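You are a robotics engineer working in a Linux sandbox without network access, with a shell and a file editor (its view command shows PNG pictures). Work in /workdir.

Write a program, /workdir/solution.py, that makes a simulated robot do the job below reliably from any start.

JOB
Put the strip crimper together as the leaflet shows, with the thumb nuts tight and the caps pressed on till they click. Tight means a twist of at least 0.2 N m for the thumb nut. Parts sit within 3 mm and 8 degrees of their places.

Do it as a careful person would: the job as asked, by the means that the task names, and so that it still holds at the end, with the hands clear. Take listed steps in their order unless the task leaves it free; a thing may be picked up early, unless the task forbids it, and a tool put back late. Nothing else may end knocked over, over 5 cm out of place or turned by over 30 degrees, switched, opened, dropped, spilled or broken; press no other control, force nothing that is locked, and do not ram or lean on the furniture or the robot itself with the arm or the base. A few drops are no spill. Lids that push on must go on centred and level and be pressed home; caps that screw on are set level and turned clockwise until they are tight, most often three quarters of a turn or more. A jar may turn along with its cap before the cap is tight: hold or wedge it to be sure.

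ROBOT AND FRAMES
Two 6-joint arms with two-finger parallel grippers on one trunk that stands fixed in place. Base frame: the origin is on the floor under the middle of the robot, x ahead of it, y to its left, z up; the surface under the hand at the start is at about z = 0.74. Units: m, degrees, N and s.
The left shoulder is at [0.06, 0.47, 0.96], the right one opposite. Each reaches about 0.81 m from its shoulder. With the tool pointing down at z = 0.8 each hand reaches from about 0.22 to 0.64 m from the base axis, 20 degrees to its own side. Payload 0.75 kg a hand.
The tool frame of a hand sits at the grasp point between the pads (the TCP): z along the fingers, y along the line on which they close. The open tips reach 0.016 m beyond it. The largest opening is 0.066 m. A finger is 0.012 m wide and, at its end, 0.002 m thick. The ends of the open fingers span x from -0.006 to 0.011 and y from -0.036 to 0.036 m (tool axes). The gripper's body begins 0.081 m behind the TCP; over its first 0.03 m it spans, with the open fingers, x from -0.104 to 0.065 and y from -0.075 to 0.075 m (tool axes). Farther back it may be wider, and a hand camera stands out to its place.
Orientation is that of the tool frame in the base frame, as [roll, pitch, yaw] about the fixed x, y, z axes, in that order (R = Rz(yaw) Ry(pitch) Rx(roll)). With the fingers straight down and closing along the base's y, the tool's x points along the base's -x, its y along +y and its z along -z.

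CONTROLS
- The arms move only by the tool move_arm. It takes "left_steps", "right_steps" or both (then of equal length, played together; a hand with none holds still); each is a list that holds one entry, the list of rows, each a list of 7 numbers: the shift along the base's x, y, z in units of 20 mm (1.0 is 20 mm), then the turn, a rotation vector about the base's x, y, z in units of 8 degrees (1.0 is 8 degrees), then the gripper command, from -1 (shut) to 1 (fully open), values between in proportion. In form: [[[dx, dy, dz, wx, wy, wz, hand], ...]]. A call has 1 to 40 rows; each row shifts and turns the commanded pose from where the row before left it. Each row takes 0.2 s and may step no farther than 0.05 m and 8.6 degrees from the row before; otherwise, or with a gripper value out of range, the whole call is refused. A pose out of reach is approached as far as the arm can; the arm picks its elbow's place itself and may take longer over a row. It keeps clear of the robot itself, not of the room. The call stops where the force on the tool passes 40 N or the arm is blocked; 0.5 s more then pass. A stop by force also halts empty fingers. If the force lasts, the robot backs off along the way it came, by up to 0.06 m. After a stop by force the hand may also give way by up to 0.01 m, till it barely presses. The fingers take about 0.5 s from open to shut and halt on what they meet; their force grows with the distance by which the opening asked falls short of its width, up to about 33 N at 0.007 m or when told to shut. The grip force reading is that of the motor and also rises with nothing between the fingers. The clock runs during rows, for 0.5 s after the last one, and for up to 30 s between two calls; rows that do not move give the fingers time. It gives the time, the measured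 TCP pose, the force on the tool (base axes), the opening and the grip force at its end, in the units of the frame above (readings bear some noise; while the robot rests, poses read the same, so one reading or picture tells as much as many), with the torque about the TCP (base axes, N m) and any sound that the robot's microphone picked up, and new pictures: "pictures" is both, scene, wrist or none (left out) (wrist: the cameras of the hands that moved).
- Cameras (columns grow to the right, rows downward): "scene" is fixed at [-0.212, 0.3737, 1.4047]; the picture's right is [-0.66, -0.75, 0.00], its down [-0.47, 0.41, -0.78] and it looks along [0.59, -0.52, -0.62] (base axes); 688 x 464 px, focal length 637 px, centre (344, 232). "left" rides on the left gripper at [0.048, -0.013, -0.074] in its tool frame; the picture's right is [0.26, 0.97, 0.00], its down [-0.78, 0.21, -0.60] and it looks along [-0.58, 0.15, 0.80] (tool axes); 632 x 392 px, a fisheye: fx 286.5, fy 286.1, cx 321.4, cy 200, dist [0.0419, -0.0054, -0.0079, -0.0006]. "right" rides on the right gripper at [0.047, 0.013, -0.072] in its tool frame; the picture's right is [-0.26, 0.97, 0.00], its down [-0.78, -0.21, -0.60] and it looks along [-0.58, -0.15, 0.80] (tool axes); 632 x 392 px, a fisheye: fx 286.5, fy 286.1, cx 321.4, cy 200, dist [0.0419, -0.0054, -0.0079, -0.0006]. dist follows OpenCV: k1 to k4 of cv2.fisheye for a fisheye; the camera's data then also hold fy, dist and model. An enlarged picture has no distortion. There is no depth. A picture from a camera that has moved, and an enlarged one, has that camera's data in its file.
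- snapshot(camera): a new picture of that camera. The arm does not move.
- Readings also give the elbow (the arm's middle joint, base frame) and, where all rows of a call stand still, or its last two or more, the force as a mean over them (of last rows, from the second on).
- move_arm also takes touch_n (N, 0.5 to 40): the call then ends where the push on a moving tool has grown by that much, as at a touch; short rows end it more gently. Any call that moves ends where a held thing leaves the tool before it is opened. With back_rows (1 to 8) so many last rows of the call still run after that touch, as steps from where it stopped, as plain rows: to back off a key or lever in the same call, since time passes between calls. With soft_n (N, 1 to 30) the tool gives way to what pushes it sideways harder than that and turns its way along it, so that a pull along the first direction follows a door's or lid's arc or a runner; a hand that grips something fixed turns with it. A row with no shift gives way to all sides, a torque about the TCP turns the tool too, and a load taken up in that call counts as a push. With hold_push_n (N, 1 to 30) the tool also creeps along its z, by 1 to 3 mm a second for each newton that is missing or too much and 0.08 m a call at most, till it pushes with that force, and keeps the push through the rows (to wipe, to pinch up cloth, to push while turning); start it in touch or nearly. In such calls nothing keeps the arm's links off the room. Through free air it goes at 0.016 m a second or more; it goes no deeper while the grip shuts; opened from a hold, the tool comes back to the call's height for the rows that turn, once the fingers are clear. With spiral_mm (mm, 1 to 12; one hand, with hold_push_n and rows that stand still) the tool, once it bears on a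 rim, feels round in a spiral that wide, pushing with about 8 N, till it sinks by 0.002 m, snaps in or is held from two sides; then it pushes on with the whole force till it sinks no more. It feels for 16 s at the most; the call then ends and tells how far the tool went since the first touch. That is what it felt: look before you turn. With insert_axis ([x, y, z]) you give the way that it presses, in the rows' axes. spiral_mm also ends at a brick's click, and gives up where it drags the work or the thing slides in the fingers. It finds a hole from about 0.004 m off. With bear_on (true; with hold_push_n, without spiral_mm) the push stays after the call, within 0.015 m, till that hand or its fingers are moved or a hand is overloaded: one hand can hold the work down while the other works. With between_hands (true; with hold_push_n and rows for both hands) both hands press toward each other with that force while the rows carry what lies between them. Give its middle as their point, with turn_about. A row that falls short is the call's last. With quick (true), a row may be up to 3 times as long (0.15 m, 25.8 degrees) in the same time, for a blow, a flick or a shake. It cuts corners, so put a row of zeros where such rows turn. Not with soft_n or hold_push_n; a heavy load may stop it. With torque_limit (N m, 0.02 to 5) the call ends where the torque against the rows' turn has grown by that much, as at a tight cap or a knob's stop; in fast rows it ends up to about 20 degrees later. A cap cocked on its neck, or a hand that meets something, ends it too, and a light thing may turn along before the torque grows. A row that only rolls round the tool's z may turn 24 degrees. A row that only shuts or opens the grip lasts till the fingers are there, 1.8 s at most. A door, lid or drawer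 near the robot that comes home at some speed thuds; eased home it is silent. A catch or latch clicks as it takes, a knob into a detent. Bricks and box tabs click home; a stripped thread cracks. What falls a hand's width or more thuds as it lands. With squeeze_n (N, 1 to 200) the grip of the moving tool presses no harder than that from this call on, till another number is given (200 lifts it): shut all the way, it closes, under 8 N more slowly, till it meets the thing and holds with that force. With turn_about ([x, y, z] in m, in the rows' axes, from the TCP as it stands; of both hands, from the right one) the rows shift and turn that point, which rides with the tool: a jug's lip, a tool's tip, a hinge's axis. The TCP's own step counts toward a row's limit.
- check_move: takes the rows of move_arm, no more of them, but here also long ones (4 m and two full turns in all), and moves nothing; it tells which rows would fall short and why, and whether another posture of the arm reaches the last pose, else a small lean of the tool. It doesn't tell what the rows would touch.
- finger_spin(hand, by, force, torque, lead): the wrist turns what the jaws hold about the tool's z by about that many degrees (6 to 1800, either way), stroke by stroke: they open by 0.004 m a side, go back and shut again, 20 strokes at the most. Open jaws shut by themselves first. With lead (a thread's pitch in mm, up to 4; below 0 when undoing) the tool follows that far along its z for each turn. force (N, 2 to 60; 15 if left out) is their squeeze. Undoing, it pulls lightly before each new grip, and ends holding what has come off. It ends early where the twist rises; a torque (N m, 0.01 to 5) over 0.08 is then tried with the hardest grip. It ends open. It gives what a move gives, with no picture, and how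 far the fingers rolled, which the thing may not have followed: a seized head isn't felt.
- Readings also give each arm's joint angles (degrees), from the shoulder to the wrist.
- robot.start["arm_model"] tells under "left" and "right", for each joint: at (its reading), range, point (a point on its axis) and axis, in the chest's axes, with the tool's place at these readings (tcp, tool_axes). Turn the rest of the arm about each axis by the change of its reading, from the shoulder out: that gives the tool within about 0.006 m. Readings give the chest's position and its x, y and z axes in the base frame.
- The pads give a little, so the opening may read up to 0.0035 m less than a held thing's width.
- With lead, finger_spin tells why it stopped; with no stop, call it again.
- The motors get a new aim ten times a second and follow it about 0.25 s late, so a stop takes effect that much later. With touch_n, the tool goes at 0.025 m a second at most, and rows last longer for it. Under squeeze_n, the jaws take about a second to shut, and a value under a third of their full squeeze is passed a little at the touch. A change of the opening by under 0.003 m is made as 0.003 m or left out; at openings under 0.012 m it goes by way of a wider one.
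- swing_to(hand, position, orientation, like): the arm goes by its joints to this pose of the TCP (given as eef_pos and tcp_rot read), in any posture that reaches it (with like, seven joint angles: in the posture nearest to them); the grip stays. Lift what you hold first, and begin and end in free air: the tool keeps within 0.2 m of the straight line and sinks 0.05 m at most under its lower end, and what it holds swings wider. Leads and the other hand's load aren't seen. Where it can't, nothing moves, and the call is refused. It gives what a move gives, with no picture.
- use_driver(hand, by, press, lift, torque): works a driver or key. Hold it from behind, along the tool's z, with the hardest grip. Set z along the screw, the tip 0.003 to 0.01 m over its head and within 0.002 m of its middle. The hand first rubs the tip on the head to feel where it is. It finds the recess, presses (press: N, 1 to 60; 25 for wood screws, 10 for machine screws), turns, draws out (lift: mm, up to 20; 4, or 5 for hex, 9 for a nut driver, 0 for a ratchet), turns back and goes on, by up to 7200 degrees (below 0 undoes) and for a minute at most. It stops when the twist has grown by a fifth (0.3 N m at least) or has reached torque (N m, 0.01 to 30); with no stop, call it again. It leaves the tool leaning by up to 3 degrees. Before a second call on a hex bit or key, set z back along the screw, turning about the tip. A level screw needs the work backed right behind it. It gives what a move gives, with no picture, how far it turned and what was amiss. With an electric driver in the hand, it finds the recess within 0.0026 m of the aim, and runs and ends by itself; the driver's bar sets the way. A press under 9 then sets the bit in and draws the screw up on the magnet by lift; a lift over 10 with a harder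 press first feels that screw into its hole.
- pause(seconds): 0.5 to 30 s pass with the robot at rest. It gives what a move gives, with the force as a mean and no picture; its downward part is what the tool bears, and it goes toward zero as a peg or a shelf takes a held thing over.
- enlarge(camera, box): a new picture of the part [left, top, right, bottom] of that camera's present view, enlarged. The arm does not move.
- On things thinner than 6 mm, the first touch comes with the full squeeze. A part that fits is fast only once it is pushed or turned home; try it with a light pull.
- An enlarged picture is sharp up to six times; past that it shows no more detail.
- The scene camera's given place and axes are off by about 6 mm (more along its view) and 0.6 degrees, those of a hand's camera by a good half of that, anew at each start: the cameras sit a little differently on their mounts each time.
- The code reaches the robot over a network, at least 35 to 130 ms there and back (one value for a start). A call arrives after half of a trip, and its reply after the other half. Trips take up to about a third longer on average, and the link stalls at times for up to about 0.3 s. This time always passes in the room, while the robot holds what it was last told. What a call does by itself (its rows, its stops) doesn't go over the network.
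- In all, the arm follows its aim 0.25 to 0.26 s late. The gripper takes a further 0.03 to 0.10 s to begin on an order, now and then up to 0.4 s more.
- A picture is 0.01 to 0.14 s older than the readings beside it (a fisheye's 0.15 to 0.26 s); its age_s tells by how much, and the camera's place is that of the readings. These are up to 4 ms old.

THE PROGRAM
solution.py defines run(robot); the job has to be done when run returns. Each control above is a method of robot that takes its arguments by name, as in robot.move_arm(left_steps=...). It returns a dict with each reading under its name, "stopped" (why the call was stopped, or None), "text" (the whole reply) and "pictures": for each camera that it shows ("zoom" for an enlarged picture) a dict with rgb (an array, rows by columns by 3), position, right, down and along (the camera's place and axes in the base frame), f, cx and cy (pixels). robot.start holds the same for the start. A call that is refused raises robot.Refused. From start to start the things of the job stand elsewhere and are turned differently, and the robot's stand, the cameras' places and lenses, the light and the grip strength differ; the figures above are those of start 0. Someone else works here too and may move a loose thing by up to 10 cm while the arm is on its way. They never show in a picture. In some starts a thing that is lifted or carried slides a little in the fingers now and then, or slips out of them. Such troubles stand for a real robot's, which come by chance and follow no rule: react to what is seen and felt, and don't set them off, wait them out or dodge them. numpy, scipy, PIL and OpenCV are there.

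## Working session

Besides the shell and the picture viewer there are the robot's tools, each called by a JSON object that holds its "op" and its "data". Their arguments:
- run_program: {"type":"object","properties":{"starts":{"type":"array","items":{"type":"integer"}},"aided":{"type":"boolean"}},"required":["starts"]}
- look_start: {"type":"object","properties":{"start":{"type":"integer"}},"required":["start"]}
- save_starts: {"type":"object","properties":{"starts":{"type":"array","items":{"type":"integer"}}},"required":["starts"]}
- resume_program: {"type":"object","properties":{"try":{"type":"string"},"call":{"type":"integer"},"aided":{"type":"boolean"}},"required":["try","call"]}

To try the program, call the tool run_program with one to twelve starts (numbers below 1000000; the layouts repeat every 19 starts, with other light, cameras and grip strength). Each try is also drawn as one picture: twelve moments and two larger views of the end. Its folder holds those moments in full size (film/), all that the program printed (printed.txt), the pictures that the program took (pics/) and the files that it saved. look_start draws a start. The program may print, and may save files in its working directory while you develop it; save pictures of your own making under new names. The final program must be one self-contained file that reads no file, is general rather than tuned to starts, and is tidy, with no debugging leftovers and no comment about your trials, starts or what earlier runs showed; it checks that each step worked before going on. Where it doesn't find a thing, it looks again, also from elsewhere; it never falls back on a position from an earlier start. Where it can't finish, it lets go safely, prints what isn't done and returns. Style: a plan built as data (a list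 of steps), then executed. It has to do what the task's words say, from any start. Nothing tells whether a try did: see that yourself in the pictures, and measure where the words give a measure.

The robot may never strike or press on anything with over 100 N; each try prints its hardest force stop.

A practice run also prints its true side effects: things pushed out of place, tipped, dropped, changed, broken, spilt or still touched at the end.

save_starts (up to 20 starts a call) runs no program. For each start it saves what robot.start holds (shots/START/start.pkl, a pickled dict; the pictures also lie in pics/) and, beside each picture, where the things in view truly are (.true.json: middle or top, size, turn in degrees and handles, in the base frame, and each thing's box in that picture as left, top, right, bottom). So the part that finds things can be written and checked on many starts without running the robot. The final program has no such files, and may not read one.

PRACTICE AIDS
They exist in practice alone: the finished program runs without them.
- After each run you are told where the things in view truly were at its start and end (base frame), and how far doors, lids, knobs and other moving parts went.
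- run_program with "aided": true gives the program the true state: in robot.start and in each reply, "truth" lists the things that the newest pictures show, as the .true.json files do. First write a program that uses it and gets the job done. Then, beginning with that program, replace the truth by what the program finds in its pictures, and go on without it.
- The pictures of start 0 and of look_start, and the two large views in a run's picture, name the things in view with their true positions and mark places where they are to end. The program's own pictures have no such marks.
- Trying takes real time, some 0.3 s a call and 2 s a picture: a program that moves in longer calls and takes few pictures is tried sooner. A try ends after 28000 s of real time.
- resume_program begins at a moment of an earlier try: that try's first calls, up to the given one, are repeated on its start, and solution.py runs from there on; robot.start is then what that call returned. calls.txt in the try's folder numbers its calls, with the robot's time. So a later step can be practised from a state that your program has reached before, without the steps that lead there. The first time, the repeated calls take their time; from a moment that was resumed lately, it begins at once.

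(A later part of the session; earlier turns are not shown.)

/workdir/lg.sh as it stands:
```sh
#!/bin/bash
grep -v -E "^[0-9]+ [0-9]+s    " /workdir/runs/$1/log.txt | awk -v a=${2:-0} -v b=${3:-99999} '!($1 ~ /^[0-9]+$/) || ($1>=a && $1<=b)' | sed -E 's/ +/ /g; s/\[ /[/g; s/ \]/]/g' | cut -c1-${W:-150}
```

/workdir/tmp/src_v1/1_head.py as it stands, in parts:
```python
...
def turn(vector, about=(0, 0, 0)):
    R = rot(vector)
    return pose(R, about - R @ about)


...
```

```bash
cd /workdir; W=170 ./lg.sh 018_start5 572 720
```

```text
572 745s === step 12 thumb nut
575 747s held 0.95 182 moved [0. -0. 0. 0. -0. -0.] at [-3.24 -0.13 5.31] axis [0.2 0.2]
576 747s base 0.9 159 [0.04 -0.04 0.03 0.22 -0.38 -0.06] sd [0.08 0.08 0.17]
577 749s === step hover 
578 749s held 0.95 182 moved [-0. 0.1 -0. -0. 0. -0.1] at [-3.23 -0.12 5.36] axis [0.1 0.2]
579 749s base 0.84 73 [-0.01 -0. 0.08 0.11 -0.18 0.29] sd [0.11 0.12 0.28]
585 756s gate 0.053 from [-0.1 -0.4 1.8] dip [0. 1.1 -2.1] to [-0. -0.4 -3.7] [0.5 0.1 2.]
586 757s down q5 -44.6 lag -0.01 M [-0.21, 0.12, 0.02] F [-1.1 -0.4 7.7] foot [-0.4 0.1 46.3] op 0.0248 33.2 None
587 758s push q5 -44.7 lag 0.3 M [0.06, -0.31, 0.01] F [-0.7 -0.5 11.8] foot [-0.3 0.1 46.2] op 0.0248 32.8 None
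588 758s held 0.97 182 moved [0. 0.1 0. -0. 0. 0.] at [-3.22 -0.09 5.34] axis [0. 0.1]
589 761s rolled q5 159.2 lag 0.7 M [-0.09, 0.17, 0.0] F [3.4 2.8 13.4] foot [-0.1 -0.4 45.7] op 0.0248 32.6 None
591 763s open q5 159.5 lag 0.09 M [-0.13, 0.15, 0.0] F [0.6 -0.1 -1.] foot [-0.2 -0.2 45.9] op 0.0338 0.1 None
592 767s back q5 -159.9 lag -0.07 M [-0.02, -0.09, 0.02] F [2.4 3.1 -3.1] foot [-0.2 1.3 46.1] op 0.0338 0.0 None
593 767s nut 0.96 [-0.65 -0.33 45.81] tilt [-0.1 -0.2]
597 772s shut q5 -159.6 lag 0.14 M [-0.17, 0.29, 0.04] F [0.4 0.6 -0.1] foot [-0.5 -0.4 45.8] op 0.0248 33.0 None
599 778s rolled q5 159.2 lag 0.73 M [-0.14, 0.26, 0.01] F [3.2 2.9 8.9] foot [-0.1 -0.4 44.8] op 0.0248 33.2 None
601 780s open q5 159.4 lag 0.09 M [-0.15, 0.22, 0.01] F [2.3 2.7 -0.8] foot [-0.1 0.8 44.8] op 0.0338 0.1 None
602 784s back q5 -160.0 lag 0.05 M [-0.23, 0.15, 0.07] F [-0.3 0.4 0.7] foot [0.2 0.3 45.] op 0.0338 0.1 None
603 784s nut 0.94 [-0.38 -0.08 44.84] tilt [-0.2 -0.3]
609 791s shut q5 -160.0 lag 0.32 M [0.39, -0.13, -0.02] F [-1.8 -1.8 -0.7] foot [-0.2 -0.1 44.8] op 0.0246 33.1 None
610 794s rolled q5 158.7 lag 1.25 M [-0.14, 0.16, 0.05] F [1.2 0.5 0.3] foot [-0.6 0. 44.3] op 0.0245 32.9 None
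612 796s open q5 158.6 lag 0.55 M [-0.2, 0.2, 0.01] F [2.9 1.8 -1.1] foot [-0.5 1.2 44.] op 0.0346 0.1 None
613 800s back q5 -160.0 lag 0.07 M [-0.21, 0.16, 0.05] F [3.6 1.6 -0.6] foot [-0.1 0.6 44.2] op 0.0346 0.1 None
614 800s nut 0.95 [-0.65 -0.15 43.86] tilt [-0.1 -0.2]
621 808s shut q5 -159.0 lag 0.28 M [0.27, -0.09, -0.03] F [-1.4 -1.7 0.5] foot [-0.2 -0.3 43.9] op 0.0243 32.8 None
622 811s rolled q5 158.9 lag 1.1 M [0.0, 0.01, 0.02] F [0.9 0. -0.1] foot [-0.2 -0.4 43.2] op 0.0243 32.9 None
624 814s open q5 159.0 lag 0.43 M [0.14, -0.07, -0.02] F [0.8 0. -2.5] foot [0.1 -0.3 43.3] op 0.0344 0.0 None
625 817s back q5 -159.9 lag -0.04 M [0.01, 0.05, -0.05] F [2.1 2.2 -0.9] foot [0.4 -0.3 43.4] op 0.0344 0.1 None
626 817s nut 0.95 [0.04 -0.37 43.35] tilt [-0.2 -0.1]
630 822s shut q5 -160.0 lag 0.38 M [0.15, -0.04, -0.04] F [0.3 0. 0.2] foot [-0.2 -0.3 43.4] op 0.0243 32.8 None
631 826s rolled q5 158.9 lag 1.1 M [-0.19, 0.3, 0.01] F [3.2 3.2 -0.2] foot [-0.1 -0.3 42.6] op 0.0245 33.0 None
633 829s open q5 159.1 lag 0.41 M [0.14, -0.07, -0.04] F [1.5 0.8 -1.9] foot [0.4 -0.3 42.6] op 0.0346 0.1 None
634 832s back q5 -160.2 lag 0.23 M [-0.07, 0.02, 0.05] F [0.3 -0.2 -2.1] foot [0.2 -0.6 42.7] op 0.0346 0.1 None
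635 832s nut 0.94 [-0.36 -0.3 42.29] tilt [-0. -0.2]
637 835s shut q5 -159.9 lag 0.49 M [0.15, 0.03, -0.07] F [1.1 0.8 0.1] foot [-0.2 -0.3 42.3] op 0.0245 32.7 None
638 850s rolled q5 158.6 lag 1.39 M [-0.12, 0.07, 0.03] F [1.7 1.3 0.1] foot [-0.3 -0.4 41.6] op 0.0245 32.6 None
640 852s open q5 158.4 lag 0.29 M [0.13, -0.06, -0.02] F [-1.4 -1. -1.7] foot [0. -0.4 41.8] op 0.0346 0.0 None
641 856s back q5 -159.9 lag -0.08 M [-0.16, 0.19, -0.05] F [2.6 1.3 -0.2] foot [0.2 -0.3 42.4] op 0.0346 0.0 None
642 856s nut 0.94 [-0.44 -0.57 41.61] tilt [-0.1 -0.1]
644 859s shut q5 -159.9 lag 0.4 M [0.32, -0.05, -0.06] F [0.6 2.3 -0.6] foot [-0.4 -0.6 41.6] op 0.0245 33.0 None
645 870s rolled q5 159.0 lag 0.93 M [0.02, 0.35, -0.01] F [4. 4. 0.3] foot [-0.3 -0.7 41.1] op 0.0245 32.6 None
647 873s open q5 159.1 lag 0.77 M [0.19, -0.07, -0.04] F [-2.2 -1.8 -0.9] foot [-0.5 -0.3 41.2] op 0.0346 0.0 None
648 876s back q5 -159.8 lag -0.13 M [0.13, -0.07, -0.08] F [-1.2 -1.5 -1.9] foot [-1.1 -0.3 41.5] op 0.0346 0.0 None
649 876s nut 0.95 [-0.06 -0.22 40.74] tilt [-0.2 -0.1]
651 879s shut q5 -159.8 lag 0.58 M [0.22, -0.05, -0.01] F [-0.8 -0.2 0.] foot [-0. -0.2 40.7] op 0.0243 33.2 None
652 882s stop the right arm was stopped: stopped in row 8 (right hand): the torque grew by the amount asked; the commanded pose is now the measured one
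652 882s rolled q5 -101.7 lag -98.29 M [-0.07, 0.1, -0.27] F [0.3 0.4 1.7] foot [0.1 -0.4 40.6] op 0.0243 32.9 None
653 883s anchored q5 -101.8 lag 0.61 M [0.23, -0.03, 0.04] F [2.3 0.9 0.] foot [0.1 -0.4 40.6] op 0.0243 33.5 None
654 884s tighten q5 -101.6 lag 1.9 M [0.2, -0.29, 0.33] F [1.2 0.7 0.9] foot [0. -0.3 40.6] op 0.0243 32.5 None
655 885s tighten q5 -100.8 lag 2.16 M [0.11, -0.19, 0.33] F [2.1 1.1 0.6] foot [-0.2 -0.4 40.5] op 0.0243 33.3 None
656 886s tighten q5 -99.7 lag 2.05 M [0.12, -0.13, 0.36] F [1.9 1. -0.1] foot [-0.2 -0.4 40.5] op 0.0243 32.9 None
657 887s tighten q5 -99.2 lag 2.56 M [0.09, -0.12, 0.4] F [2.3 0.4 -0.9] foot [-0.3 -0.4 40.5] op 0.0243 32.8 None
658 887s tighten q5 -98.1 lag 2.44 M [0.06, -0.15, 0.36] F [2.8 0.8 -0.1] foot [-0.3 -0.5 40.5] op 0.0243 33.2 None
659 888s tighten q5 -97.1 lag 2.41 M [0.12, -0.18, 0.39] F [3. 1.7 -0.1] foot [-0.5 -0.5 40.5] op 0.0243 33.1 None
660 889s tighten q5 -96.0 lag 2.27 M [0.08, -0.19, 0.39] F [1.4 0.3 0.5] foot [-0.6 -0.5 40.5] op 0.0243 33.0 None
661 890s tighten q5 -94.9 lag 2.19 M [0.05, -0.12, 0.31] F [2.1 1. -0.1] foot [-0.8 -0.5 40.6] op 0.0243 32.7 None
662 891s tighten q5 -93.1 lag 1.38 M [-0.15, 0.1, 0.21] F [3.4 1.4 0.] foot [-0.9 -0.7 40.7] op 0.0245 32.9 None
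663 891s tighten q5 -92.6 lag 1.91 M [-0.01, -0.1, 0.29] F [1. 1.1 -1.3] foot [-1. -0.7 40.8] op 0.0245 32.6 None
664 892s tighten q5 -91.4 lag 1.73 M [-0.01, -0.07, 0.29] F [0.2 0.2 0.4] foot [-1.1 -0.7 40.8] op 0.0245 33.1 None
665 893s tighten q5 -90.5 lag 1.8 M [0.0, -0.1, 0.28] F [0.8 0.9 -0.5] foot [-1.3 -0.7 40.8] op 0.0245 33.0 None
666 894s tighten q5 -89.4 lag 1.72 M [-0.03, 0.04, 0.24] F [2. 1. 0.2] foot [-1.5 -0.7 40.8] op 0.0245 33.1 None
667 895s tighten q5 -88.4 lag 1.69 M [-0.09, -0.11, 0.3] F [0.6 0.2 0.4] foot [-1.5 -0.6 40.8] op 0.0243 32.7 None
668 896s tighten q5 -87.3 lag 1.65 M [-0.15, -0.05, 0.33] F [0.6 -0.3 -1.4] foot [-1.4 -0.6 40.8] op 0.0243 33.1 None
669 896s tighten q5 -86.6 lag 1.86 M [-0.05, -0.09, 0.33] F [1. -0.6 0.7] foot [-1.3 -0.6 40.8] op 0.0243 32.9 None
671 899s open q5 -85.9 lag 0.14 M [0.05, 0.01, -0.05] F [1.7 2.3 -1.9] foot [-2. -0.7 41.] op 0.0342 0.0 None
672 900s back q5 -159.8 lag -0.21 M [-0.19, 0.23, 0.08] F [3.7 4. -0.9] foot [-2.6 -0.4 41.] op 0.0342 0.1 None
673 900s nut 0.94 [-0.59 -0.48 40.55] tilt [-0.1 -0.2]
680 908s shut q5 -160.8 lag 0.27 M [0.18, 0.14, -0.03] F [2.5 2.5 -0.2] foot [-0.3 -0.6 40.6] op 0.0248 33.1 None
681 909s stop the right arm was stopped: stopped in row 3 (right hand): the torque grew by the amount asked; the commanded pose is now the measured one
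681 909s rolled q5 -156.6 lag -43.44 M [0.05, 0.08, -0.2] F [-1.4 -1.2 0.7] foot [-0.2 -0.6 40.6] op 0.0246 32.7 None
682 910s anchored q5 -156.5 lag 0.32 M [0.2, 0.1, 0.08] F [4. 2. -0.3] foot [-0.2 -0.6 40.6] op 0.0246 33.3 None
683 911s tighten q5 -155.8 lag 1.07 M [-0.05, -0.26, 0.18] F [2.5 1.7 0.] foot [-0.2 -0.7 40.6] op 0.0246 33.2 None
684 912s tighten q5 -155.2 lag 1.46 M [0.12, -0.26, 0.18] F [2.3 -0.1 0.1] foot [-0.2 -0.7 40.6] op 0.0246 32.7 None
685 912s tighten q5 -154.1 lag 1.35 M [0.09, -0.22, 0.3] F [2. 0.9 -0.1] foot [-0.2 -0.7 40.6] op 0.0245 32.9 None
686 913s tighten q5 -153.5 lag 1.74 M [0.18, -0.26, 0.27] F [0.5 -0.7 -0.5] foot [-0.3 -0.8 40.6] op 0.0245 33.3 None
687 914s tighten q5 -152.6 lag 1.93 M [0.12, -0.25, 0.28] F [1. -0.1 -0.3] foot [-0.3 -0.8 40.6] op 0.0245 33.1 None
688 915s tighten q5 -151.9 lag 2.21 M [0.09, -0.25, 0.28] F [-0.1 0.1 0.1] foot [-0.4 -0.9 40.6] op 0.0245 33.4 None
689 916s tighten q5 -150.9 lag 2.17 M [0.1, -0.24, 0.31] F [1.1 1. 0.2] foot [-0.4 -0.9 40.6] op 0.0245 32.9 None
690 916s tighten q5 -149.2 lag 1.5 M [0.08, 0.1, 0.27] F [2.5 0.4 0.3] foot [-0.4 -0.9 40.6] op 0.0245 32.9 None
691 917s tighten q5 -148.7 lag 1.99 M [0.12, -0.23, 0.36] F [1.5 0.9 -0.6] foot [-0.4 -0.9 40.6] op 0.0245 33.2 None
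692 918s tighten q5 -148.0 lag 2.27 M [0.05, -0.27, 0.32] F [1.4 -0.8 -0.4] foot [-0.4 -1. 40.6] op 0.0245 32.8 None
693 919s tighten q5 -147.0 lag 2.26 M [0.12, -0.22, 0.42] F [1.1 0. -0.4] foot [-0.4 -1. 40.6] op 0.0245 33.3 None
695 921s open q5 -146.5 lag 0.1 M [0.09, -0.02, -0.02] F [1.3 2.6 -2.1] foot [-0.8 -1.2 40.6] op 0.0346 0.0 None
696 921s nut 0.93 [-0.3 -0.69 40.48] tilt [-0.1 -0.2]
699 928s base 0.84 237 [-0.12 -0.04 0.23 -1. -0.83 0.52] sd [0.1 0.07 0.33]
699 928s base 0.84 237 [-0.12 -0.03 0.23 -1. -0.82 0.51] sd [0.1 0.07 0.33]
699 928s base 0.22 277 [-0.09 -0.04 -1.3 -0.3 -27.9 1.16] sd [0.19 0.29 0.63]
699 928s base 0.3 323 [-0.1 -0.08 1.85 -1.57 -20.22 0.51] sd [0.16 0.19 0.67]
702 931s check 0.99 [0. 0.1 2.6 0.3 -0.9 -1.7]
702 931s === step 13 thumb nut
705 936s spot [0.29 0.025 0.74] 0.6
705 936s grasp thumb nut left yaw -49 lean 0 cost 1.7
708 940s close 0.91 [-0.3 -0.6 -0.3]
713 946s shut [0.2 -0.9 0.2] opening 0.0246 32.6
717 951s held 0.96 179 moved [-0.2 0.2 -0.2 0.2 -0.3 0.2] at [-3.73 -0.06 5.67] axis [-0.2 0.5]
719 955s set down [1.2 -1.1 1.9] [1. 0.8 11.7]
 File "solution.py", line 1528, in run
 try: _run(robot)
 ~~~~^^^^^^^
 File "solution.py", line 1473, in run
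 checkpoint(job,i);job.carry_out(PLAN[i])
 ~~~~~~~~~~~~~^^^^^^^^^
 File "solution.py", line 1521, in carry_out
 def carry_out(self,step): self.attempt(step)
 ~~~~~~~~~~~~^^^^^^
 File "solution.py", line 1420, in attempt
 self.fetch(step.kind)
 ~~~~~~~~~~^^^^^^^^^^^
 File "solution.py", line 1261, in fetch
 return self.pick(part, look)
 ~~~~~~~~~^^^^^^^^^^^^
 File "solution.py", line 1192, in pick
 raise Trouble(f'the fingers missed the {kind.name}')
<run_path>.Trouble: the fingers missed the knob
```

```bash
cd /workdir; W=150 ./lg.sh 018_start5 720 1100 | grep -v -E " (open|back|shut) q5|File|~~|  *(try|def|return|raise|self|checkpoint)" | sed -E 's/op 0.0[0-9]+ //; s/None//' | awk '!/ nut 0.9/ || (n++%3==0)' | cut -c1-130
```

```text
725 966s grasp thumb nut right yaw 18 lean 0 cost 1.8
728 970s close 0.9 [-0.3 -0.5 0.4]
734 977s shut [-0.3 -0.3 0.3] opening 0.0246 32.8
738 984s held 0.98 180 moved [-0.4 -0.1 0.3 0.2 -0.1 0.1] at [-3.41 -0.15 5.55] axis [0.2 0.3]
739 984s base 0.93 104 [0.04 -0.02 -0.04 0.63 0.66 -0.58] sd [0.09 0.17 0.22]
740 986s === step hover 
741 986s held 0.96 180 moved [-0.1 -0.1 -0. 0.1 -0. -0.1] at [-3.46 -0.19 5.6] axis [0.2 0.4]
742 986s base 1.0 24 [0. -0. 0.04 0.38 0.14 -0.02] sd [0.4 0.55 0.99]
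748 992s gate 0.053 from [-0.1 -0.1 1.5] dip [-0.2 -0.8 -2.1] to [0.4 -0.7 -3.5] [0. 0.1 1.7]
749 993s down q5 -35.6 lag -0.05 M [-0.16, 0.32, 0.02] F [-1.6 -1.2 6.3] foot [-0. -0.8 46.8] 32.8 
750 995s push q5 -35.5 lag -0.33 M [-0.27, 0.19, 0.01] F [3.3 4.5 13.1] foot [0.1 -0.7 46.7] 33.1 
751 995s held 0.98 180 moved [-0. -0.1 0.9 0. 0.1 -0.] at [-3.52 -0.16 5.61] axis [0.3 0.5]
752 998s rolled q5 159.7 lag 0.25 M [-0.14, 0.14, 0.07] F [0.8 1.3 9.7] foot [-0.1 -1.2 45.5] 33.1 
756 1004s nut 0.94 [-0.13 -0.85 45.82] tilt [-0.2 -0.1]
762 1014s rolled q5 159.8 lag 0.19 M [-0.17, 0.22, -0.03] F [3.3 4.7 3.4] foot [-0.1 -0.5 44.8] 32.8 
769 1027s rolled q5 159.8 lag 0.16 M [0.09, 0.18, -0.03] F [1. 1. -0.1] foot [-0.6 -0.9 44.4] 33.4 
776 1039s rolled q5 159.5 lag 0.43 M [-0.1, 0.25, 0.0] F [0.5 -0.4 0.5] foot [-0.6 -2.1 43.5] 33.5 
780 1045s nut 0.94 [-0.51 -2.49 43.29] tilt [-0. -0.1]
783 1052s rolled q5 159.7 lag 0.28 M [-0.08, 0.29, -0.03] F [1.9 2.4 0.] foot [-0.7 -2.5 42.4] 33.4 
790 1069s rolled q5 159.8 lag 0.13 M [-0.04, 0.16, 0.01] F [1.6 1. 0.4] foot [-0.4 -2.3 41.6] 33.2 
797 1087s rolled q5 159.4 lag 0.52 M [0.08, 0.12, 0.02] F [0.5 0.9 -2.6] foot [-0.4 -2.5 40.6] 32.5 
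801 1093s nut 0.94 [-0.62 -2.48 40.58] tilt [-0.2 -0.1]
804 1099s stop the right arm was stopped: stopped in row 11 (right hand): the torque grew by the amount asked; the commanded pose 
804 1099s rolled q5 -85.7 lag -114.38 M [-0.1, -0.1, -0.16] F [-0.6 -1.1 0.8] foot [-0.9 -2.5 40.5] 32.8 
805 1100s anchored q5 -86.0 lag 0.47 M [-0.38, 0.13, 0.14] F [3.2 3.4 1.] foot [-0.9 -2.4 40.4] 32.6 
806 1101s tighten q5 -85.6 lag 1.6 M [0.05, -0.24, 0.21] F [1.6 0.7 0.6] foot [-0.9 -2.5 40.5] 32.9 
807 1101s tighten q5 -84.7 lag 1.7 M [0.06, -0.07, 0.25] F [1.6 1.3 0.1] foot [-0.9 -2.5 40.5] 33.0 
808 1102s tighten q5 -83.8 lag 1.79 M [0.07, -0.04, 0.27] F [0.8 1.2 -0.1] foot [-0.9 -2.5 40.5] 33.3 
809 1103s tighten q5 -82.9 lag 1.88 M [0.05, -0.01, 0.24] F [2.1 2.7 -0.9] foot [-0.9 -2.5 40.6] 32.4 
810 1104s tighten q5 -81.8 lag 1.79 M [0.03, 0.04, 0.19] F [2.5 1.6 0.1] foot [-0.9 -2.5 40.6] 32.7 
811 1105s tighten q5 -81.1 lag 2.0 M [-0.01, 0.09, 0.24] F [1.2 2.4 0.3] foot [-0.8 -2.5 40.6] 32.9 
812 1105s tighten q5 -79.9 lag 1.89 M [-0.01, 0.05, 0.25] F [2.1 1.1 0.3] foot [-0.8 -2.4 40.6] 33.4 
813 1106s tighten q5 -79.2 lag 2.2 M [0.0, 0.07, 0.23] F [2.5 0.7 0.6] foot [-0.7 -2.3 40.6] 32.9 
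814 1107s tighten q5 -78.1 lag 2.02 M [-0.02, 0.08, 0.23] F [2.6 1.9 0.5] foot [-0.6 -2.4 40.6] 32.9 
815 1108s tighten q5 -76.9 lag 1.9 M [0.02, 0.04, 0.26] F [2.3 0.5 0.4] foot [-0.4 -2.2 40.7] 32.7 
816 1109s tighten q5 -75.9 lag 1.89 M [-0.02, 0.08, 0.3] F [2.8 1.6 -0.6] foot [-0.4 -2.2 40.7] 33.2 
817 1109s tighten q5 -75.0 lag 1.92 M [0.06, -0.01, 0.29] F [1.7 1.2 0.5] foot [-0.4 -2.2 40.7] 32.4 
818 1110s tighten q5 -74.1 lag 2.03 M [0.06, 0.03, 0.29] F [2. 0.7 -0.1] foot [-0.3 -2.2 40.6] 32.5 
819 1111s tighten q5 -73.2 lag 2.13 M [0.27, -0.15, 0.31] F [-0.8 -2.1 0.] foot [-0.2 -2.2 40.6] 33.3 
820 1112s tighten q5 -72.2 lag 2.2 M [0.2, -0.11, 0.3] F [-0.1 -1.9 0.] foot [-0. -2.2 40.6] 32.6 
821 1113s tighten q5 -71.3 lag 2.26 M [0.23, -0.12, 0.31] F [-0.5 -2.6 0.8] foot [0.1 -2.2 40.6] 33.1 
828 1120s stop the right arm was stopped: stopped in row 3 (right hand): the torque grew by the amount asked; the commanded pose i
828 1120s rolled q5 -155.8 lag -44.26 M [-0.09, -0.01, -0.17] F [-0.8 -1.2 1.1] foot [-0.6 -2.5 40.6] 33.1 
829 1121s anchored q5 -156.1 lag 0.39 M [-0.42, 0.08, -0.01] F [4.6 5.3 0.7] foot [-0.7 -2.3 40.6] 32.9 
830 1122s tighten q5 -156.0 lag 1.78 M [0.04, -0.24, 0.16] F [0.4 0.5 -0.6] foot [-0.6 -2.5 40.6] 33.1 
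831 1123s tighten q5 -155.8 lag 2.58 M [0.22, -0.18, 0.28] F [-1.9 -1.7 0.] foot [-0.6 -2.5 40.7] 33.0 
832 1124s tighten q5 -155.0 lag 2.72 M [0.24, -0.13, 0.31] F [-1.4 -3.1 0.] foot [-0.7 -2.4 40.7] 33.1 
833 1124s tighten q5 -153.5 lag 2.31 M [0.19, -0.15, 0.3] F [-0.9 -2. -0.8] foot [-0.7 -2.4 40.7] 32.9 
834 1125s tighten q5 -152.6 lag 2.41 M [0.21, -0.13, 0.28] F [-2. -2.3 0.3] foot [-0.7 -2.4 40.7] 32.4 
835 1126s tighten q5 -151.8 lag 2.57 M [0.26, -0.18, 0.3] F [-1.1 -2.6 0.5] foot [-0.7 -2.4 40.7] 32.7 
836 1127s tighten q5 -150.7 lag 2.47 M [0.27, -0.17, 0.25] F [-0.2 -1.9 0.4] foot [-0.7 -2.4 40.7] 32.9 
837 1128s tighten q5 -149.5 lag 2.23 M [0.04, -0.14, 0.28] F [1. -0.1 0.7] foot [-0.6 -2.3 40.7] 33.1 
838 1128s tighten q5 -148.3 lag 2.04 M [0.23, -0.22, 0.28] F [-1.8 -2.1 0.3] foot [-0.6 -2.4 40.5] 32.6 
839 1129s tighten q5 -146.9 lag 1.7 M [0.1, -0.08, 0.22] F [0.3 0.8 -0.3] foot [-0.6 -2.4 40.6] 32.8 
840 1130s tighten q5 -146.1 lag 1.85 M [-0.32, 0.12, 0.25] F [4.2 5.1 1.6] foot [-0.6 -2.1 40.5] 32.0 
841 1131s tighten q5 -145.0 lag 1.73 M [0.02, -0.1, 0.18] F [1.3 1.7 -0.6] foot [-0.6 -2.2 40.6] 32.7 
842 1132s tighten q5 -144.0 lag 1.81 M [0.02, -0.12, 0.24] F [1.5 1.4 -0.6] foot [-0.6 -2.3 40.5] 32.9 
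843 1132s tighten q5 -142.8 lag 1.58 M [0.08, -0.13, 0.22] F [0.3 0.4 -0.1] foot [-0.5 -2.3 40.6] 32.6 
844 1133s tighten q5 -141.3 lag 1.05 M [0.18, -0.09, 0.15] F [0.4 0.5 0.1] foot [-0.6 -2.3 40.6] 33.2 
845 1134s tighten q5 -140.7 lag 1.43 M [0.06, -0.2, 0.19] F [0.3 0.5 0.5] foot [-0.6 -2.4 40.6] 32.9 
852 1142s stop the right arm was stopped: stopped in row 3 (right hand): the torque grew by the amount asked; the commanded pose i
852 1142s rolled q5 -156.3 lag -43.72 M [0.02, -0.16, -0.15] F [0.8 1.1 -0.2] foot [-0.6 -0.6 40.2] 32.7 
853 1142s anchored q5 -156.5 lag 0.27 M [0.04, -0.36, 0.01] F [-2.7 -2.9 0.6] foot [-0.7 -0.7 40.2] 33.3 
854 1143s tighten q5 -156.4 lag 1.68 M [-0.49, 0.1, 0.2] F [3. 3.6 0.2] foot [-0.6 -0.6 40.2] 32.7 
855 1144s tighten q5 -156.2 lag 2.48 M [0.27, -0.16, 0.32] F [-1.5 -2.7 0.3] foot [-0.6 -0.6 40.2] 33.4 
856 1145s tighten q5 -155.1 lag 2.31 M [0.13, -0.09, 0.3] F [-2. -0.9 0.7] foot [-0.6 -0.6 40.2] 32.4 
857 1146s tighten q5 -154.3 lag 2.6 M [0.12, 0.05, 0.3] F [1.3 1.1 0.4] foot [-0.6 -0.6 40.2] 33.6 
858 1146s tighten q5 -153.3 lag 2.58 M [-0.01, 0.01, 0.32] F [1.6 1.9 -0.6] foot [-0.6 -0.5 40.3] 32.8 
859 1147s tighten q5 -152.2 lag 2.45 M [-0.08, 0.14, 0.32] F [2.9 1.7 -1.1] foot [-0.6 -0.5 40.3] 32.4 
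860 1148s tighten q5 -151.2 lag 2.45 M [-0.11, 0.13, 0.3] F [2.2 2.8 -0.4] foot [-0.4 -0.4 40.3] 32.4 
861 1149s tighten q5 -150.1 lag 2.34 M [-0.13, 0.16, 0.3] F [1.2 2.1 -0.2] foot [-0.4 -0.3 40.3] 33.1 
862 1150s tighten q5 -149.1 lag 2.4 M [-0.12, 0.2, 0.3] F [2.5 2.4 1.1] foot [-0.3 -0.2 40.3] 32.7 
863 1150s tighten q5 -147.6 lag 1.9 M [-0.09, 0.18, 0.31] F [2.6 2.6 0.] foot [0. -0.1 40.2] 33.6 
864 1151s tighten q5 -146.7 lag 1.99 M [-0.02, 0.1, 0.28] F [2.1 1.9 -0.7] foot [0.1 0.1 40.2] 32.9 
865 1152s tighten q5 -145.4 lag 1.69 M [-0.14, 0.2, 0.23] F [3.2 2.2 -0.6] foot [0.3 0.2 40.2] 33.4 
866 1153s tighten q5 -143.8 lag 1.09 M [-0.1, 0.18, 0.12] F [2.6 1.1 0.8] foot [0.5 0.7 40.1] 33.3 
867 1154s tighten q5 -142.9 lag 1.19 M [-0.14, 0.16, 0.17] F [3.6 1.9 -0.1] foot [0.6 0.9 40.1] 33.1 
868 1154s tighten q5 -142.0 lag 1.31 M [-0.29, -0.05, 0.23] F [2.6 2. -0.2] foot [0.9 1. 40.2] 33.7 
869 1155s tighten q5 -141.0 lag 1.31 M [-0.16, 0.18, 0.13] F [3.2 2.4 0.2] foot [0.9 1. 40.6] 33.2 
873 1158s nut 0.93 [-0.36 -2.46 40.76] tilt [-0.2 -0.2]
876 1162s stop the right arm was stopped: stopped in row 3 (right hand): the torque grew by the amount asked; the commanded pose i
876 1162s rolled q5 -154.0 lag -46.07 M [0.03, -0.14, -0.12] F [-0.5 0. -0.2] foot [-0.4 -0.9 40.8] 33.0 
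877 1163s anchored q5 -154.1 lag 0.21 M [0.0, -0.25, 0.04] F [-1.1 0.2 0.1] foot [-0.4 -0.9 40.8] 33.2 
878 1164s tighten q5 -154.2 lag 1.85 M [0.17, -0.18, 0.21] F [0.6 0.7 0.2] foot [-0.4 -1. 40.8] 32.4 
879 1165s tighten q5 -153.8 lag 2.39 M [0.22, -0.24, 0.26] F [-1.6 -1. -0.4] foot [-0.5 -1. 40.8] 33.1 
880 1166s tighten q5 -152.8 lag 2.49 M [0.15, -0.07, 0.31] F [-1.3 -2.3 0.6] foot [-0.4 -0.9 40.8] 33.7 
881 1166s tighten q5 -151.8 lag 2.43 M [0.18, -0.1, 0.31] F [1.8 1.7 0.1] foot [-0.4 -1. 40.8] 33.4 
882 1167s tighten q5 -151.1 lag 2.72 M [0.03, 0.01, 0.35] F [1.4 0.9 0.] foot [-0.4 -0.9 40.8] 32.6 
883 1168s tighten q5 -149.9 lag 2.49 M [0.0, 0.04, 0.34] F [1.8 0.9 -1.1] foot [-0.4 -0.9 40.9] 32.8 
884 1169s tighten q5 -148.8 lag 2.49 M [-0.13, 0.19, 0.39] F [1.9 1.2 0.3] foot [-0.4 -0.8 40.9] 33.2 
885 1170s tighten q5 -147.5 lag 2.15 M [-0.11, 0.15, 0.36] F [2.4 1.5 -0.1] foot [-0.2 -0.7 41.] 33.4 
886 1170s tighten q5 -146.8 lag 2.45 M [-0.1, 0.14, 0.33] F [2. 1.3 -0.7] foot [-0.1 -0.6 41.] 32.9 
887 1171s tighten q5 -145.4 lag 2.05 M [-0.05, 0.2, 0.3] F [1.9 1.6 -0.3] foot [-0. -0.3 40.8] 33.0 
888 1172s tighten q5 -144.6 lag 2.24 M [-0.11, 0.17, 0.29] F [2.5 0.9 1.] foot [0. -0.2 40.8] 33.1 
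889 1173s tighten q5 -142.8 lag 1.45 M [-0.12, 0.19, 0.21] F [3.5 2.2 1.] foot [0.2 0.1 40.8] 33.1 
890 1174s tighten q5 -141.2 lag 0.86 M [-0.16, 0.15, 0.11] F [1.8 1.6 -0.7] foot [0.6 0.4 40.9] 33.3 
891 1174s tighten q5 -140.3 lag 0.97 M [-0.22, 0.19, 0.17] F [5.3 5.4 0.4] foot [0.8 0.5 40.9] 33.3 
892 1175s tighten q5 -139.7 lag 1.3 M [-0.17, 0.18, 0.17] F [2.9 2.8 1.1] foot [0.9 0.7 40.9] 33.2 
893 1176s tighten q5 -138.5 lag 1.13 M [-0.17, 0.15, 0.17] F [5.3 4.6 -0.7] foot [0.7 0.9 41.2] 33.0 
901 1185s stop the right arm was stopped: stopped in row 3 (right hand): the torque grew by the amount asked; the commanded pose i
901 1185s rolled q5 -152.9 lag -47.14 M [0.05, -0.14, -0.14] F [-0.3 -0.1 0.5] foot [-0.4 -0.9 40.7] 32.9 
902 1186s anchored q5 -153.0 lag 0.18 M [0.07, -0.3, -0.02] F [0.3 -0.4 -0.3] foot [-0.4 -0.9 40.7] 33.3 
903 1186s tighten q5 -153.0 lag 1.68 M [0.08, -0.1, 0.22] F [0.9 0.3 -0.9] foot [-0.4 -0.9 40.7] 32.9 
904 1187s tighten q5 -152.6 lag 2.27 M [0.11, -0.07, 0.26] F [1. 0.2 0.] foot [-0.4 -0.9 40.7] 32.7 
905 1188s tighten q5 -151.8 lag 2.53 M [0.04, -0.05, 0.26] F [1.1 1.4 0.5] foot [-0.4 -0.9 40.7] 32.8 
906 1189s tighten q5 -150.6 lag 2.31 M [0.05, 0.02, 0.32] F [0.9 0.7 0.1] foot [-0.4 -0.9 40.7] 33.2 
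907 1190s tighten q5 -150.0 lag 2.7 M [0.08, -0.04, 0.32] F [1. 0.8 -0.7] foot [-0.4 -0.9 40.8] 33.0 
908 1190s tighten q5 -149.0 lag 2.69 M [-0.03, 0.09, 0.35] F [2.1 1.8 0.9] foot [-0.3 -1. 40.8] 32.5 
909 1191s tighten q5 -148.2 lag 2.87 M [-0.1, 0.15, 0.34] F [1.8 1. 0.8] foot [-0.3 -0.9 40.8] 33.1 
910 1192s tighten q5 -147.2 lag 2.86 M [-0.12, 0.19, 0.37] F [1.9 2.2 -0.6] foot [-0.3 -0.8 40.8] 33.3 
911 1193s tighten q5 -146.3 lag 2.96 M [-0.16, 0.12, 0.32] F [2.3 0.9 0.4] foot [-0.2 -0.7 40.8] 33.3 
912 1194s tighten q5 -144.9 lag 2.63 M [-0.18, 0.18, 0.41] F [2.3 1.4 0.] foot [-0.1 -0.5 40.9] 33.4 
918 1203s base 0.87 215 [0. -0.01 0.56 -0.79 -0.66 0.21] sd [0.1 0.07 0.32]
918 1203s base 0.88 209 [-0. -0. 0.56 -0.77 -0.66 0.2] sd [0.11 0.07 0.32]
918 1203s base 0.17 244 [-0.02 -0. 2.97 -1.03 -31.55 0.33] sd [0.21 0.31 0.63]
918 1203s base 0.25 335 [-0.01 -0. 0.28 -0.48 -18.12 0.54] sd [0.16 0.21 0.59]
921 1206s check 0.97 [-0. 0. -6.2 -0.9 -0. -1.3]
921 1206s === step 14 thumb nut
924 1212s spot [0.345 -0.015 0.74] 0.7
924 1212s grasp thumb nut left yaw -46 lean 5 cost 1.6
928 1217s close 0.92 [0.1 -0.2 0.5]
935 1225s shut [-0.5 0.5 -1.] opening 0.0246 32.7
939 1230s held 0.96 180 moved [0.5 -0.5 -0.1 0.2 -0. 0.5] at [-3.01 0.13 5.43] axis [-4. -0.5]
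941 1234s set down [2.1 0. 1.9] [-3.9 7.2 10.]
947 1245s grasp thumb nut right yaw 50 lean 0 cost 1.8
951 1250s close 0.9 [0.2 -0.5 0.5]
955 1255s shut [-0.8 -0. 0.6] opening 0.0245 33.0
959 1261s held 0.98 180 moved [0. -0.2 -0.1 0.3 0.2 0.5] at [-2.64 -0.09 5.09] axis [-0.3 0.2]
960 1261s base 0.92 124 [-0.01 -0. 0.01 0.25 -0.15 -0.3] sd [0.12 0.15 0.34]
961 1263s === step hover 
962 1263s held 0.94 180 moved [0. 0.1 -0. 0. 0. -0.1] at [-2.66 -0.1 5.18] axis [-0.3 0.1]
963 1263s base 0.94 69 [-0.03 -0.02 0.03 -0.04 -0.21 0.21] sd [0.1 0.19 0.3]
968 1268s gate 0.053 from [0.5 0.2 1.1] dip [0.3 0.1 -2.7] to [0. -0.5 -4.7] [4. 2.9 2.3]
969 1269s down q5 29.0 lag 0.43 M [0.0, 0.32, 0.02] F [-0.3 -0.9 8.1] foot [0.3 0. 46.3] 33.1 
970 1271s push q5 29.1 lag 0.15 M [0.07, 0.18, -0.03] F [1. 0.6 12.5] foot [0.4 -0. 46.2] 32.8 
971 1271s held 0.96 180 moved [0. 0.3 -0. -0.1 -0. 0.] at [-2.59 -0.05 5.17] axis [-0.5 -0.1]
972 1273s rolled q5 159.4 lag 0.58 M [0.0, -0.11, 0.1] F [-2. -2. 14.3] foot [0.2 -0.1 45.8] 33.0 
976 1279s nut 0.97 [-0.06 -0.45 45.98] tilt [-0.1 -0.2]
981 1290s rolled q5 159.2 lag 0.74 M [0.11, -0.15, 0.12] F [-0.9 -1. 4.3] foot [0.1 -0.3 44.6] 33.2 
989 1304s rolled q5 159.3 lag 0.62 M [0.09, -0.03, -0.02] F [-0.8 -0.3 -1.3] foot [0. -0.7 44.5] 33.2 
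996 1316s rolled q5 159.3 lag 0.64 M [-0.01, -0.02, 0.06] F [-1.5 -0.2 0.2] foot [0.1 -1. 43.6] 33.0 
1000 1322s nut 0.97 [0.02 -0.9 43.32] tilt [-0.1 -0.2]
1003 1329s rolled q5 159.4 lag 0.55 M [-0.03, 0.29, -0.04] F [3.4 0.7 0.8] foot [0.3 -1.3 42.5] 33.1 
1013 1349s rolled q5 159.8 lag 0.16 M [-0.07, 0.29, 0.07] F [1.7 0.8 -0.3] foot [0.4 -1.4 42.] 33.1 
1021 1368s rolled q5 159.8 lag 0.21 M [-0.1, 0.21, 0.0] F [1.1 1.7 -0.4] foot [0.4 -1.1 40.9] 32.8 
1025 1374s nut 0.95 [0.47 -1.33 40.83] tilt [-0.1 -0.1]
1028 1381s stop the right arm was stopped: stopped in row 18 (right hand): the torque grew by the amount asked; the commanded pose
1028 1381s rolled q5 -27.0 lag -173.05 M [-0.17, 0.07, -0.18] F [2.9 2. 0.2] foot [0.3 -1.5 40.6] 32.7 
1029 1382s anchored q5 -27.2 lag 0.18 M [-0.02, -0.33, 0.0] F [-1.3 -1.3 0.1] foot [0.3 -1.5 40.7] 33.1 
1030 1383s tighten q5 -27.1 lag 1.57 M [-0.04, -0.19, 0.17] F [-0.6 -0.7 0.1] foot [0.3 -1.5 40.7] 32.7 
1031 1384s tighten q5 -26.5 lag 2.0 M [0.09, -0.05, 0.28] F [-0.1 0.1 0.4] foot [0.3 -1.5 40.7] 32.9 
1032 1384s tighten q5 -25.5 lag 1.99 M [0.11, -0.14, 0.23] F [-0.1 -0.4 0.3] foot [0.3 -1.5 40.7] 33.2 
1033 1385s tighten q5 -24.9 lag 2.42 M [0.11, -0.15, 0.27] F [-0.5 -0.7 0.3] foot [0.3 -1.5 40.7] 33.0 
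1034 1386s tighten q5 -23.9 lag 2.42 M [0.08, -0.18, 0.23] F [-0.7 -0.7 0.2] foot [0.3 -1.6 40.7] 33.0 
1035 1387s tighten q5 -22.9 lag 2.42 M [0.1, -0.19, 0.24] F [-1.3 -1.4 1.7] foot [0.4 -1.6 40.7] 32.7 
1036 1388s tighten q5 -21.9 lag 2.35 M [0.16, -0.21, 0.33] F [-1.3 -2.2 -0.6] foot [0.4 -1.6 40.7] 33.0 
1037 1388s tighten q5 -21.0 lag 2.45 M [0.15, -0.17, 0.25] F [-0.5 -0.1 0.] foot [0.4 -1.8 40.7] 33.8 
1038 1389s tighten q5 -19.9 lag 2.34 M [0.1, -0.21, 0.29] F [-0.1 -0.2 -0.3] foot [0.4 -1.7 40.7] 32.9 
1039 1390s tighten q5 -19.0 lag 2.49 M [0.14, -0.22, 0.31] F [-0.3 -1.4 -0.3] foot [0.4 -1.9 40.7] 33.4 
1040 1391s tighten q5 -18.0 lag 2.52 M [0.2, -0.19, 0.36] F [-1.2 -1.7 -0.7] foot [0.4 -1.9 40.7] 33.4 
1041 1392s tighten q5 -16.9 lag 2.37 M [0.19, -0.2, 0.34] F [-2.6 -2.8 0.1] foot [0.4 -2.1 40.7] 33.0 
1042 1392s tighten q5 -16.2 lag 2.64 M [0.15, -0.25, 0.29] F [-2.4 -2.5 0.5] foot [0.5 -2.2 40.7] 32.7 
1043 1393s tighten q5 -15.1 lag 2.53 M [0.26, -0.18, 0.37] F [-2.9 -2. -0.3] foot [0.4 -2.3 40.4] 32.7 
1044 1394s tighten q5 -13.9 lag 2.39 M [0.17, -0.23, 0.34] F [-3. -2.7 -0.5] foot [0.4 -2.5 40.4] 32.5 
1045 1395s tighten q5 -13.4 lag 2.89 M [-0.24, 0.24, 0.49] F [2.8 0.8 0.9] foot [0.4 -2.5 40.4] 33.0 
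1051 1401s base 0.91 187 [0.02 -0.01 -0.54 0.3 -0.16 0.13] sd [0.11 0.07 0.33]
1051 1401s base 0.92 187 [0.01 -0.01 -0.56 0.31 -0.14 0.12] sd [0.11 0.07 0.33]
1051 1401s base 0.23 203 [0. 0.03 0.94 -0.23 -30.2 0.02] sd [0.2 0.32 0.67]
1051 1401s base 0.26 193 [0.01 0.03 2.25 -0.78 -26.93 -0.09] sd [0.21 0.43 0.71]
1054 1405s check 0.95 [0. 0.2 -3.4 -0.3 -0.2 -1.5]
1054 1405s === step 15 knob
1056 1408s grasp knob right yaw -65 lean 0 cost 1.3
1059 1412s close 0.98 [-0.6 0.6 0.2]
1062 1416s shut [0.3 0.1 -0.3] opening 0.0493 32.8
1064 1419s Traceback (most recent call last):
<run_path>.Trouble: the fingers missed the knob
```

```bash
cd /workdir
for s in 0 1 3 5 7 8 15 16; do echo -n "$s: "; grep -h " shut " runs/017_start$s/log.txt | awk '{printf "%s ",$NF}' | cut -c1-100; echo; done
ctx(){ grep -B$3 -A$4 -E "^$2 .*TROUBLE" runs/017_start$1/log.txt | sed -E 's/ +/ /g; s/\[ /[/g' | cut -c1-140; echo ---; }
ctx 0 484 12 0; ctx 1 345 12 0; ctx 1 483 12 0; ctx 15 542 12 0
```

```text
0: 32.5 33.1 33.0 33.1 33.1 32.6 33.4 32.6 32.6 33.4 33.3 33.4 32.8 32.4 32.7 32.6 33.4 33.0 33.1 33.0 

1: 27.3 26.7 27.0 27.4 26.8 27.0 26.5 27.0 27.1 26.5 27.5 27.3 26.7 27.1 26.6 26.8 26.8 27.2 26.6 26.6 

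3: 33.4 33.3 32.8 33.0 32.5 33.2 32.7 33.3 32.9 32.6 33.0 32.7 32.5 33.0 33.0 33.4 32.4 32.9 33.5 

5: 32.8 33.0 33.3 32.8 32.7 33.0 33.1 33.0 33.1 32.6 32.3 33.3 33.0 33.0 32.7 33.1 32.8 33.0 

7: 32.7 32.9 33.2 32.9 33.1 33.2 32.8 33.0 32.6 32.8 32.9 33.1 33.1 32.8 32.9 33.4 32.6 32.7 33.2 4.05]

8: 29.5 28.6 28.7 29.0 29.5 28.8 29.1 28.9 28.6 28.8 29.1 28.8 29.2 28.8 28.6 29.5 29.1 29.5 0.0)] 28.9

15: 33.7 32.7 32.9 33.1 32.4 33.1 32.9 33.1 33.6 32.6 33.8 32.7 32.7 32.7 32.9 33.3 33.5 32.8 32.6 33.2 

16: 28.9 29.1 29.0 29.2 28.6 29.4 29.2 29.4 29.0 28.8 28.7 28.8 28.7 29.0 29.1 29.2 28.5 29.5 29.3 29.1 

478 599s close 1 [-0.8 0.4 2. ]
479 600s follow 2 err [-0.05 -0.54 0.85 0.13 -0.53 0.05] way [-1 1 1 1 -1 1] F [0.4 2.3 4. ]
479 600s place [-0.39 -1.05 1.08]
480 602s follow 3 err [-0.04 -0.64 0.14 -0.08 -0.08 -0.31] way [1 1 -1 -1 -1 -1] F [-1.4 -3.6 10.5]
480 602s down [-1.8 -0.7 -5.5]
481 603s follow 1 err [0. -0.56 -0.03 -0.19 0.07 -0.12] way [0 1 0 1 -1 1] F [-2.7 -8. 10.9]
481 603s down [-1.9 -0.7 -5.5]
482 604s follow 1 err [-0.12 -0.45 -0.2 0.16 0.2 -0.35] way [0 1 0 1 0 0] F [-4.5 -13.9 10. ]
482 604s down [-2. -0.7 -5.4]
483 605s follow 1 err [-0.06 -0.46 -0.2 -0. 0.2 -0.33] way [1 1 0 0 0 1] F [-5.8 -16.1 9.3]
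483 605s down [-2. -0.7 -5.4]
484 606s follow 1 err [-0.05 -0.55 -0.04 -0. 0.02 -0.33] way [1 1 0 0 0 1] F [-5.3 -14.5 9.6]
484 606s TROUBLE something is in the way of the fingers at the green cap
---
339 438s place [-1.59 -0.55 -1.46]
340 439s follow 1 err [-0.04 0.06 0.11 -0.19 -0.16 0.23] way [-1 -1 0 0 -1 -1] F [5.8 -3.4 -6.4]
340 439s place [0.48 0.86 -1.13]
341 440s follow 3 err [-0.04 0.1 0.15 -0.08 0.06 -0.51] way [1 1 -1 1 -1 -1] F [-6.5 6.2 3.7]
341 440s down [2.2 0.7 1.4]
342 442s follow 1 err [-0.2 -0.05 0.04 -0.33 0.03 -0.19] way [0 -1 0 1 -1 1] F [9.5 -10.4 -5.8]
342 442s down [0. 3. -0.4]
343 442s follow 1 err [-0.28 -0.01 -0. 0.26 -0.15 -0.63] way [1 0 0 0 -1 1] F [7.4 -8.2 -0.8]
343 442s down [-0.8 2.5 -0.5]
344 443s follow 1 err [-0.27 -0.01 0.03 0.18 -0.18 -0.55] way [1 0 0 0 1 1] F [6.9 -6.7 -1.5]
344 443s down [-0.7 2.5 -0.5]
345 444s follow 1 err [-0.22 -0. 0.03 -0. -0.17 -0.36] way [1 0 0 0 1 1] F [5.6 -6.3 -1.5]
345 444s TROUBLE something is in the way of the fingers at the plain roller
---
477 597s place [1.67 -0.35 0.68]
478 598s follow 1 err [-0.14 -0.02 0.04 0.03 0.02 -0.11] way [1 1 0 0 1 0] F [0.1 0.9 1.6]
478 598s place [0.6 0.84 -0.02]
479 600s follow 4 err [0.22 -0.28 0.59 0.05 -0.36 -0.08] way [1 1 1 1 -1 -1] F [0.4 -1.5 3.5]
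479 600s down [2.1 -1.7 0.1]
480 601s follow 1 err [0.09 0.01 0.17 0.11 -0.06 -0.04] way [-1 0 0 0 -1 0] F [4.7 -6.4 -3.5]
480 601s down [1.1 -0.9 0.8]
481 602s follow 1 err [-0. -0.48 0.13 0.3 0.03 -0.28] way [0 -1 0 -1 -1 1] F [3.9 -4.6 -5.8]
481 602s down [-0.6 -0.8 -3.1]
482 603s follow 1 err [0.02 -0.27 0.51 0.26 0.01 -0.22] way [0 1 -1 -1 1 1] F [-4.6 6.4 2.2]
482 603s down [2.9 -0.7 -0.2]
483 604s follow 1 err [0.01 0.03 -0.05 0.27 0.17 -0.23] way [0 0 0 -1 -1 1] F [4.2 -7.1 -3.1]
483 604s TROUBLE something is in the way of the fingers at the guide roller
---
536 666s place [1.62 -0.12 0.42]
537 667s follow 1 err [0.07 -0.05 -0.08 -0.24 0.15 0.43] way [0 0 0 -1 1 0] F [-2.7 1.4 -1.9]
537 667s place [0.2 -0.15 0.99]
538 668s follow 3 err [0.11 0.27 -0.28 -0.05 -0.13 0.43] way [-1 1 1 1 -1 -1] F [1. -0.5 3. ]
538 668s down [-1.6 0.8 0.8]
539 669s follow 1 err [-0.01 -0.07 -0.27 -0.07 0.43 0.35] way [0 -1 0 -1 1 0] F [-1.7 0.4 -7.1]
539 669s down [-0.9 -0. -1.3]
540 670s follow 1 err [0.05 0.04 -0.24 -0.2 0.2 0.3 ] way [0 1 0 1 0 -1] F [-7. 0.7 3.1]
540 670s down [-1.1 0. -0.4]
541 671s follow 1 err [0.02 -0. -0.4 -0.04 0. 0.11] way [0 -1 1 1 -1 0] F [8.4 -1.8 -5.6]
541 671s down [-3.1 0.5 -1.2]
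542 672s follow 1 err [0.01 0.01 -0.07 -0.05 0.03 0.15] way [0 1 0 0 1 0] F [-6.1 1.6 3. ]
542 672s TROUBLE something is in the way of the fingers at the green cap
---
```

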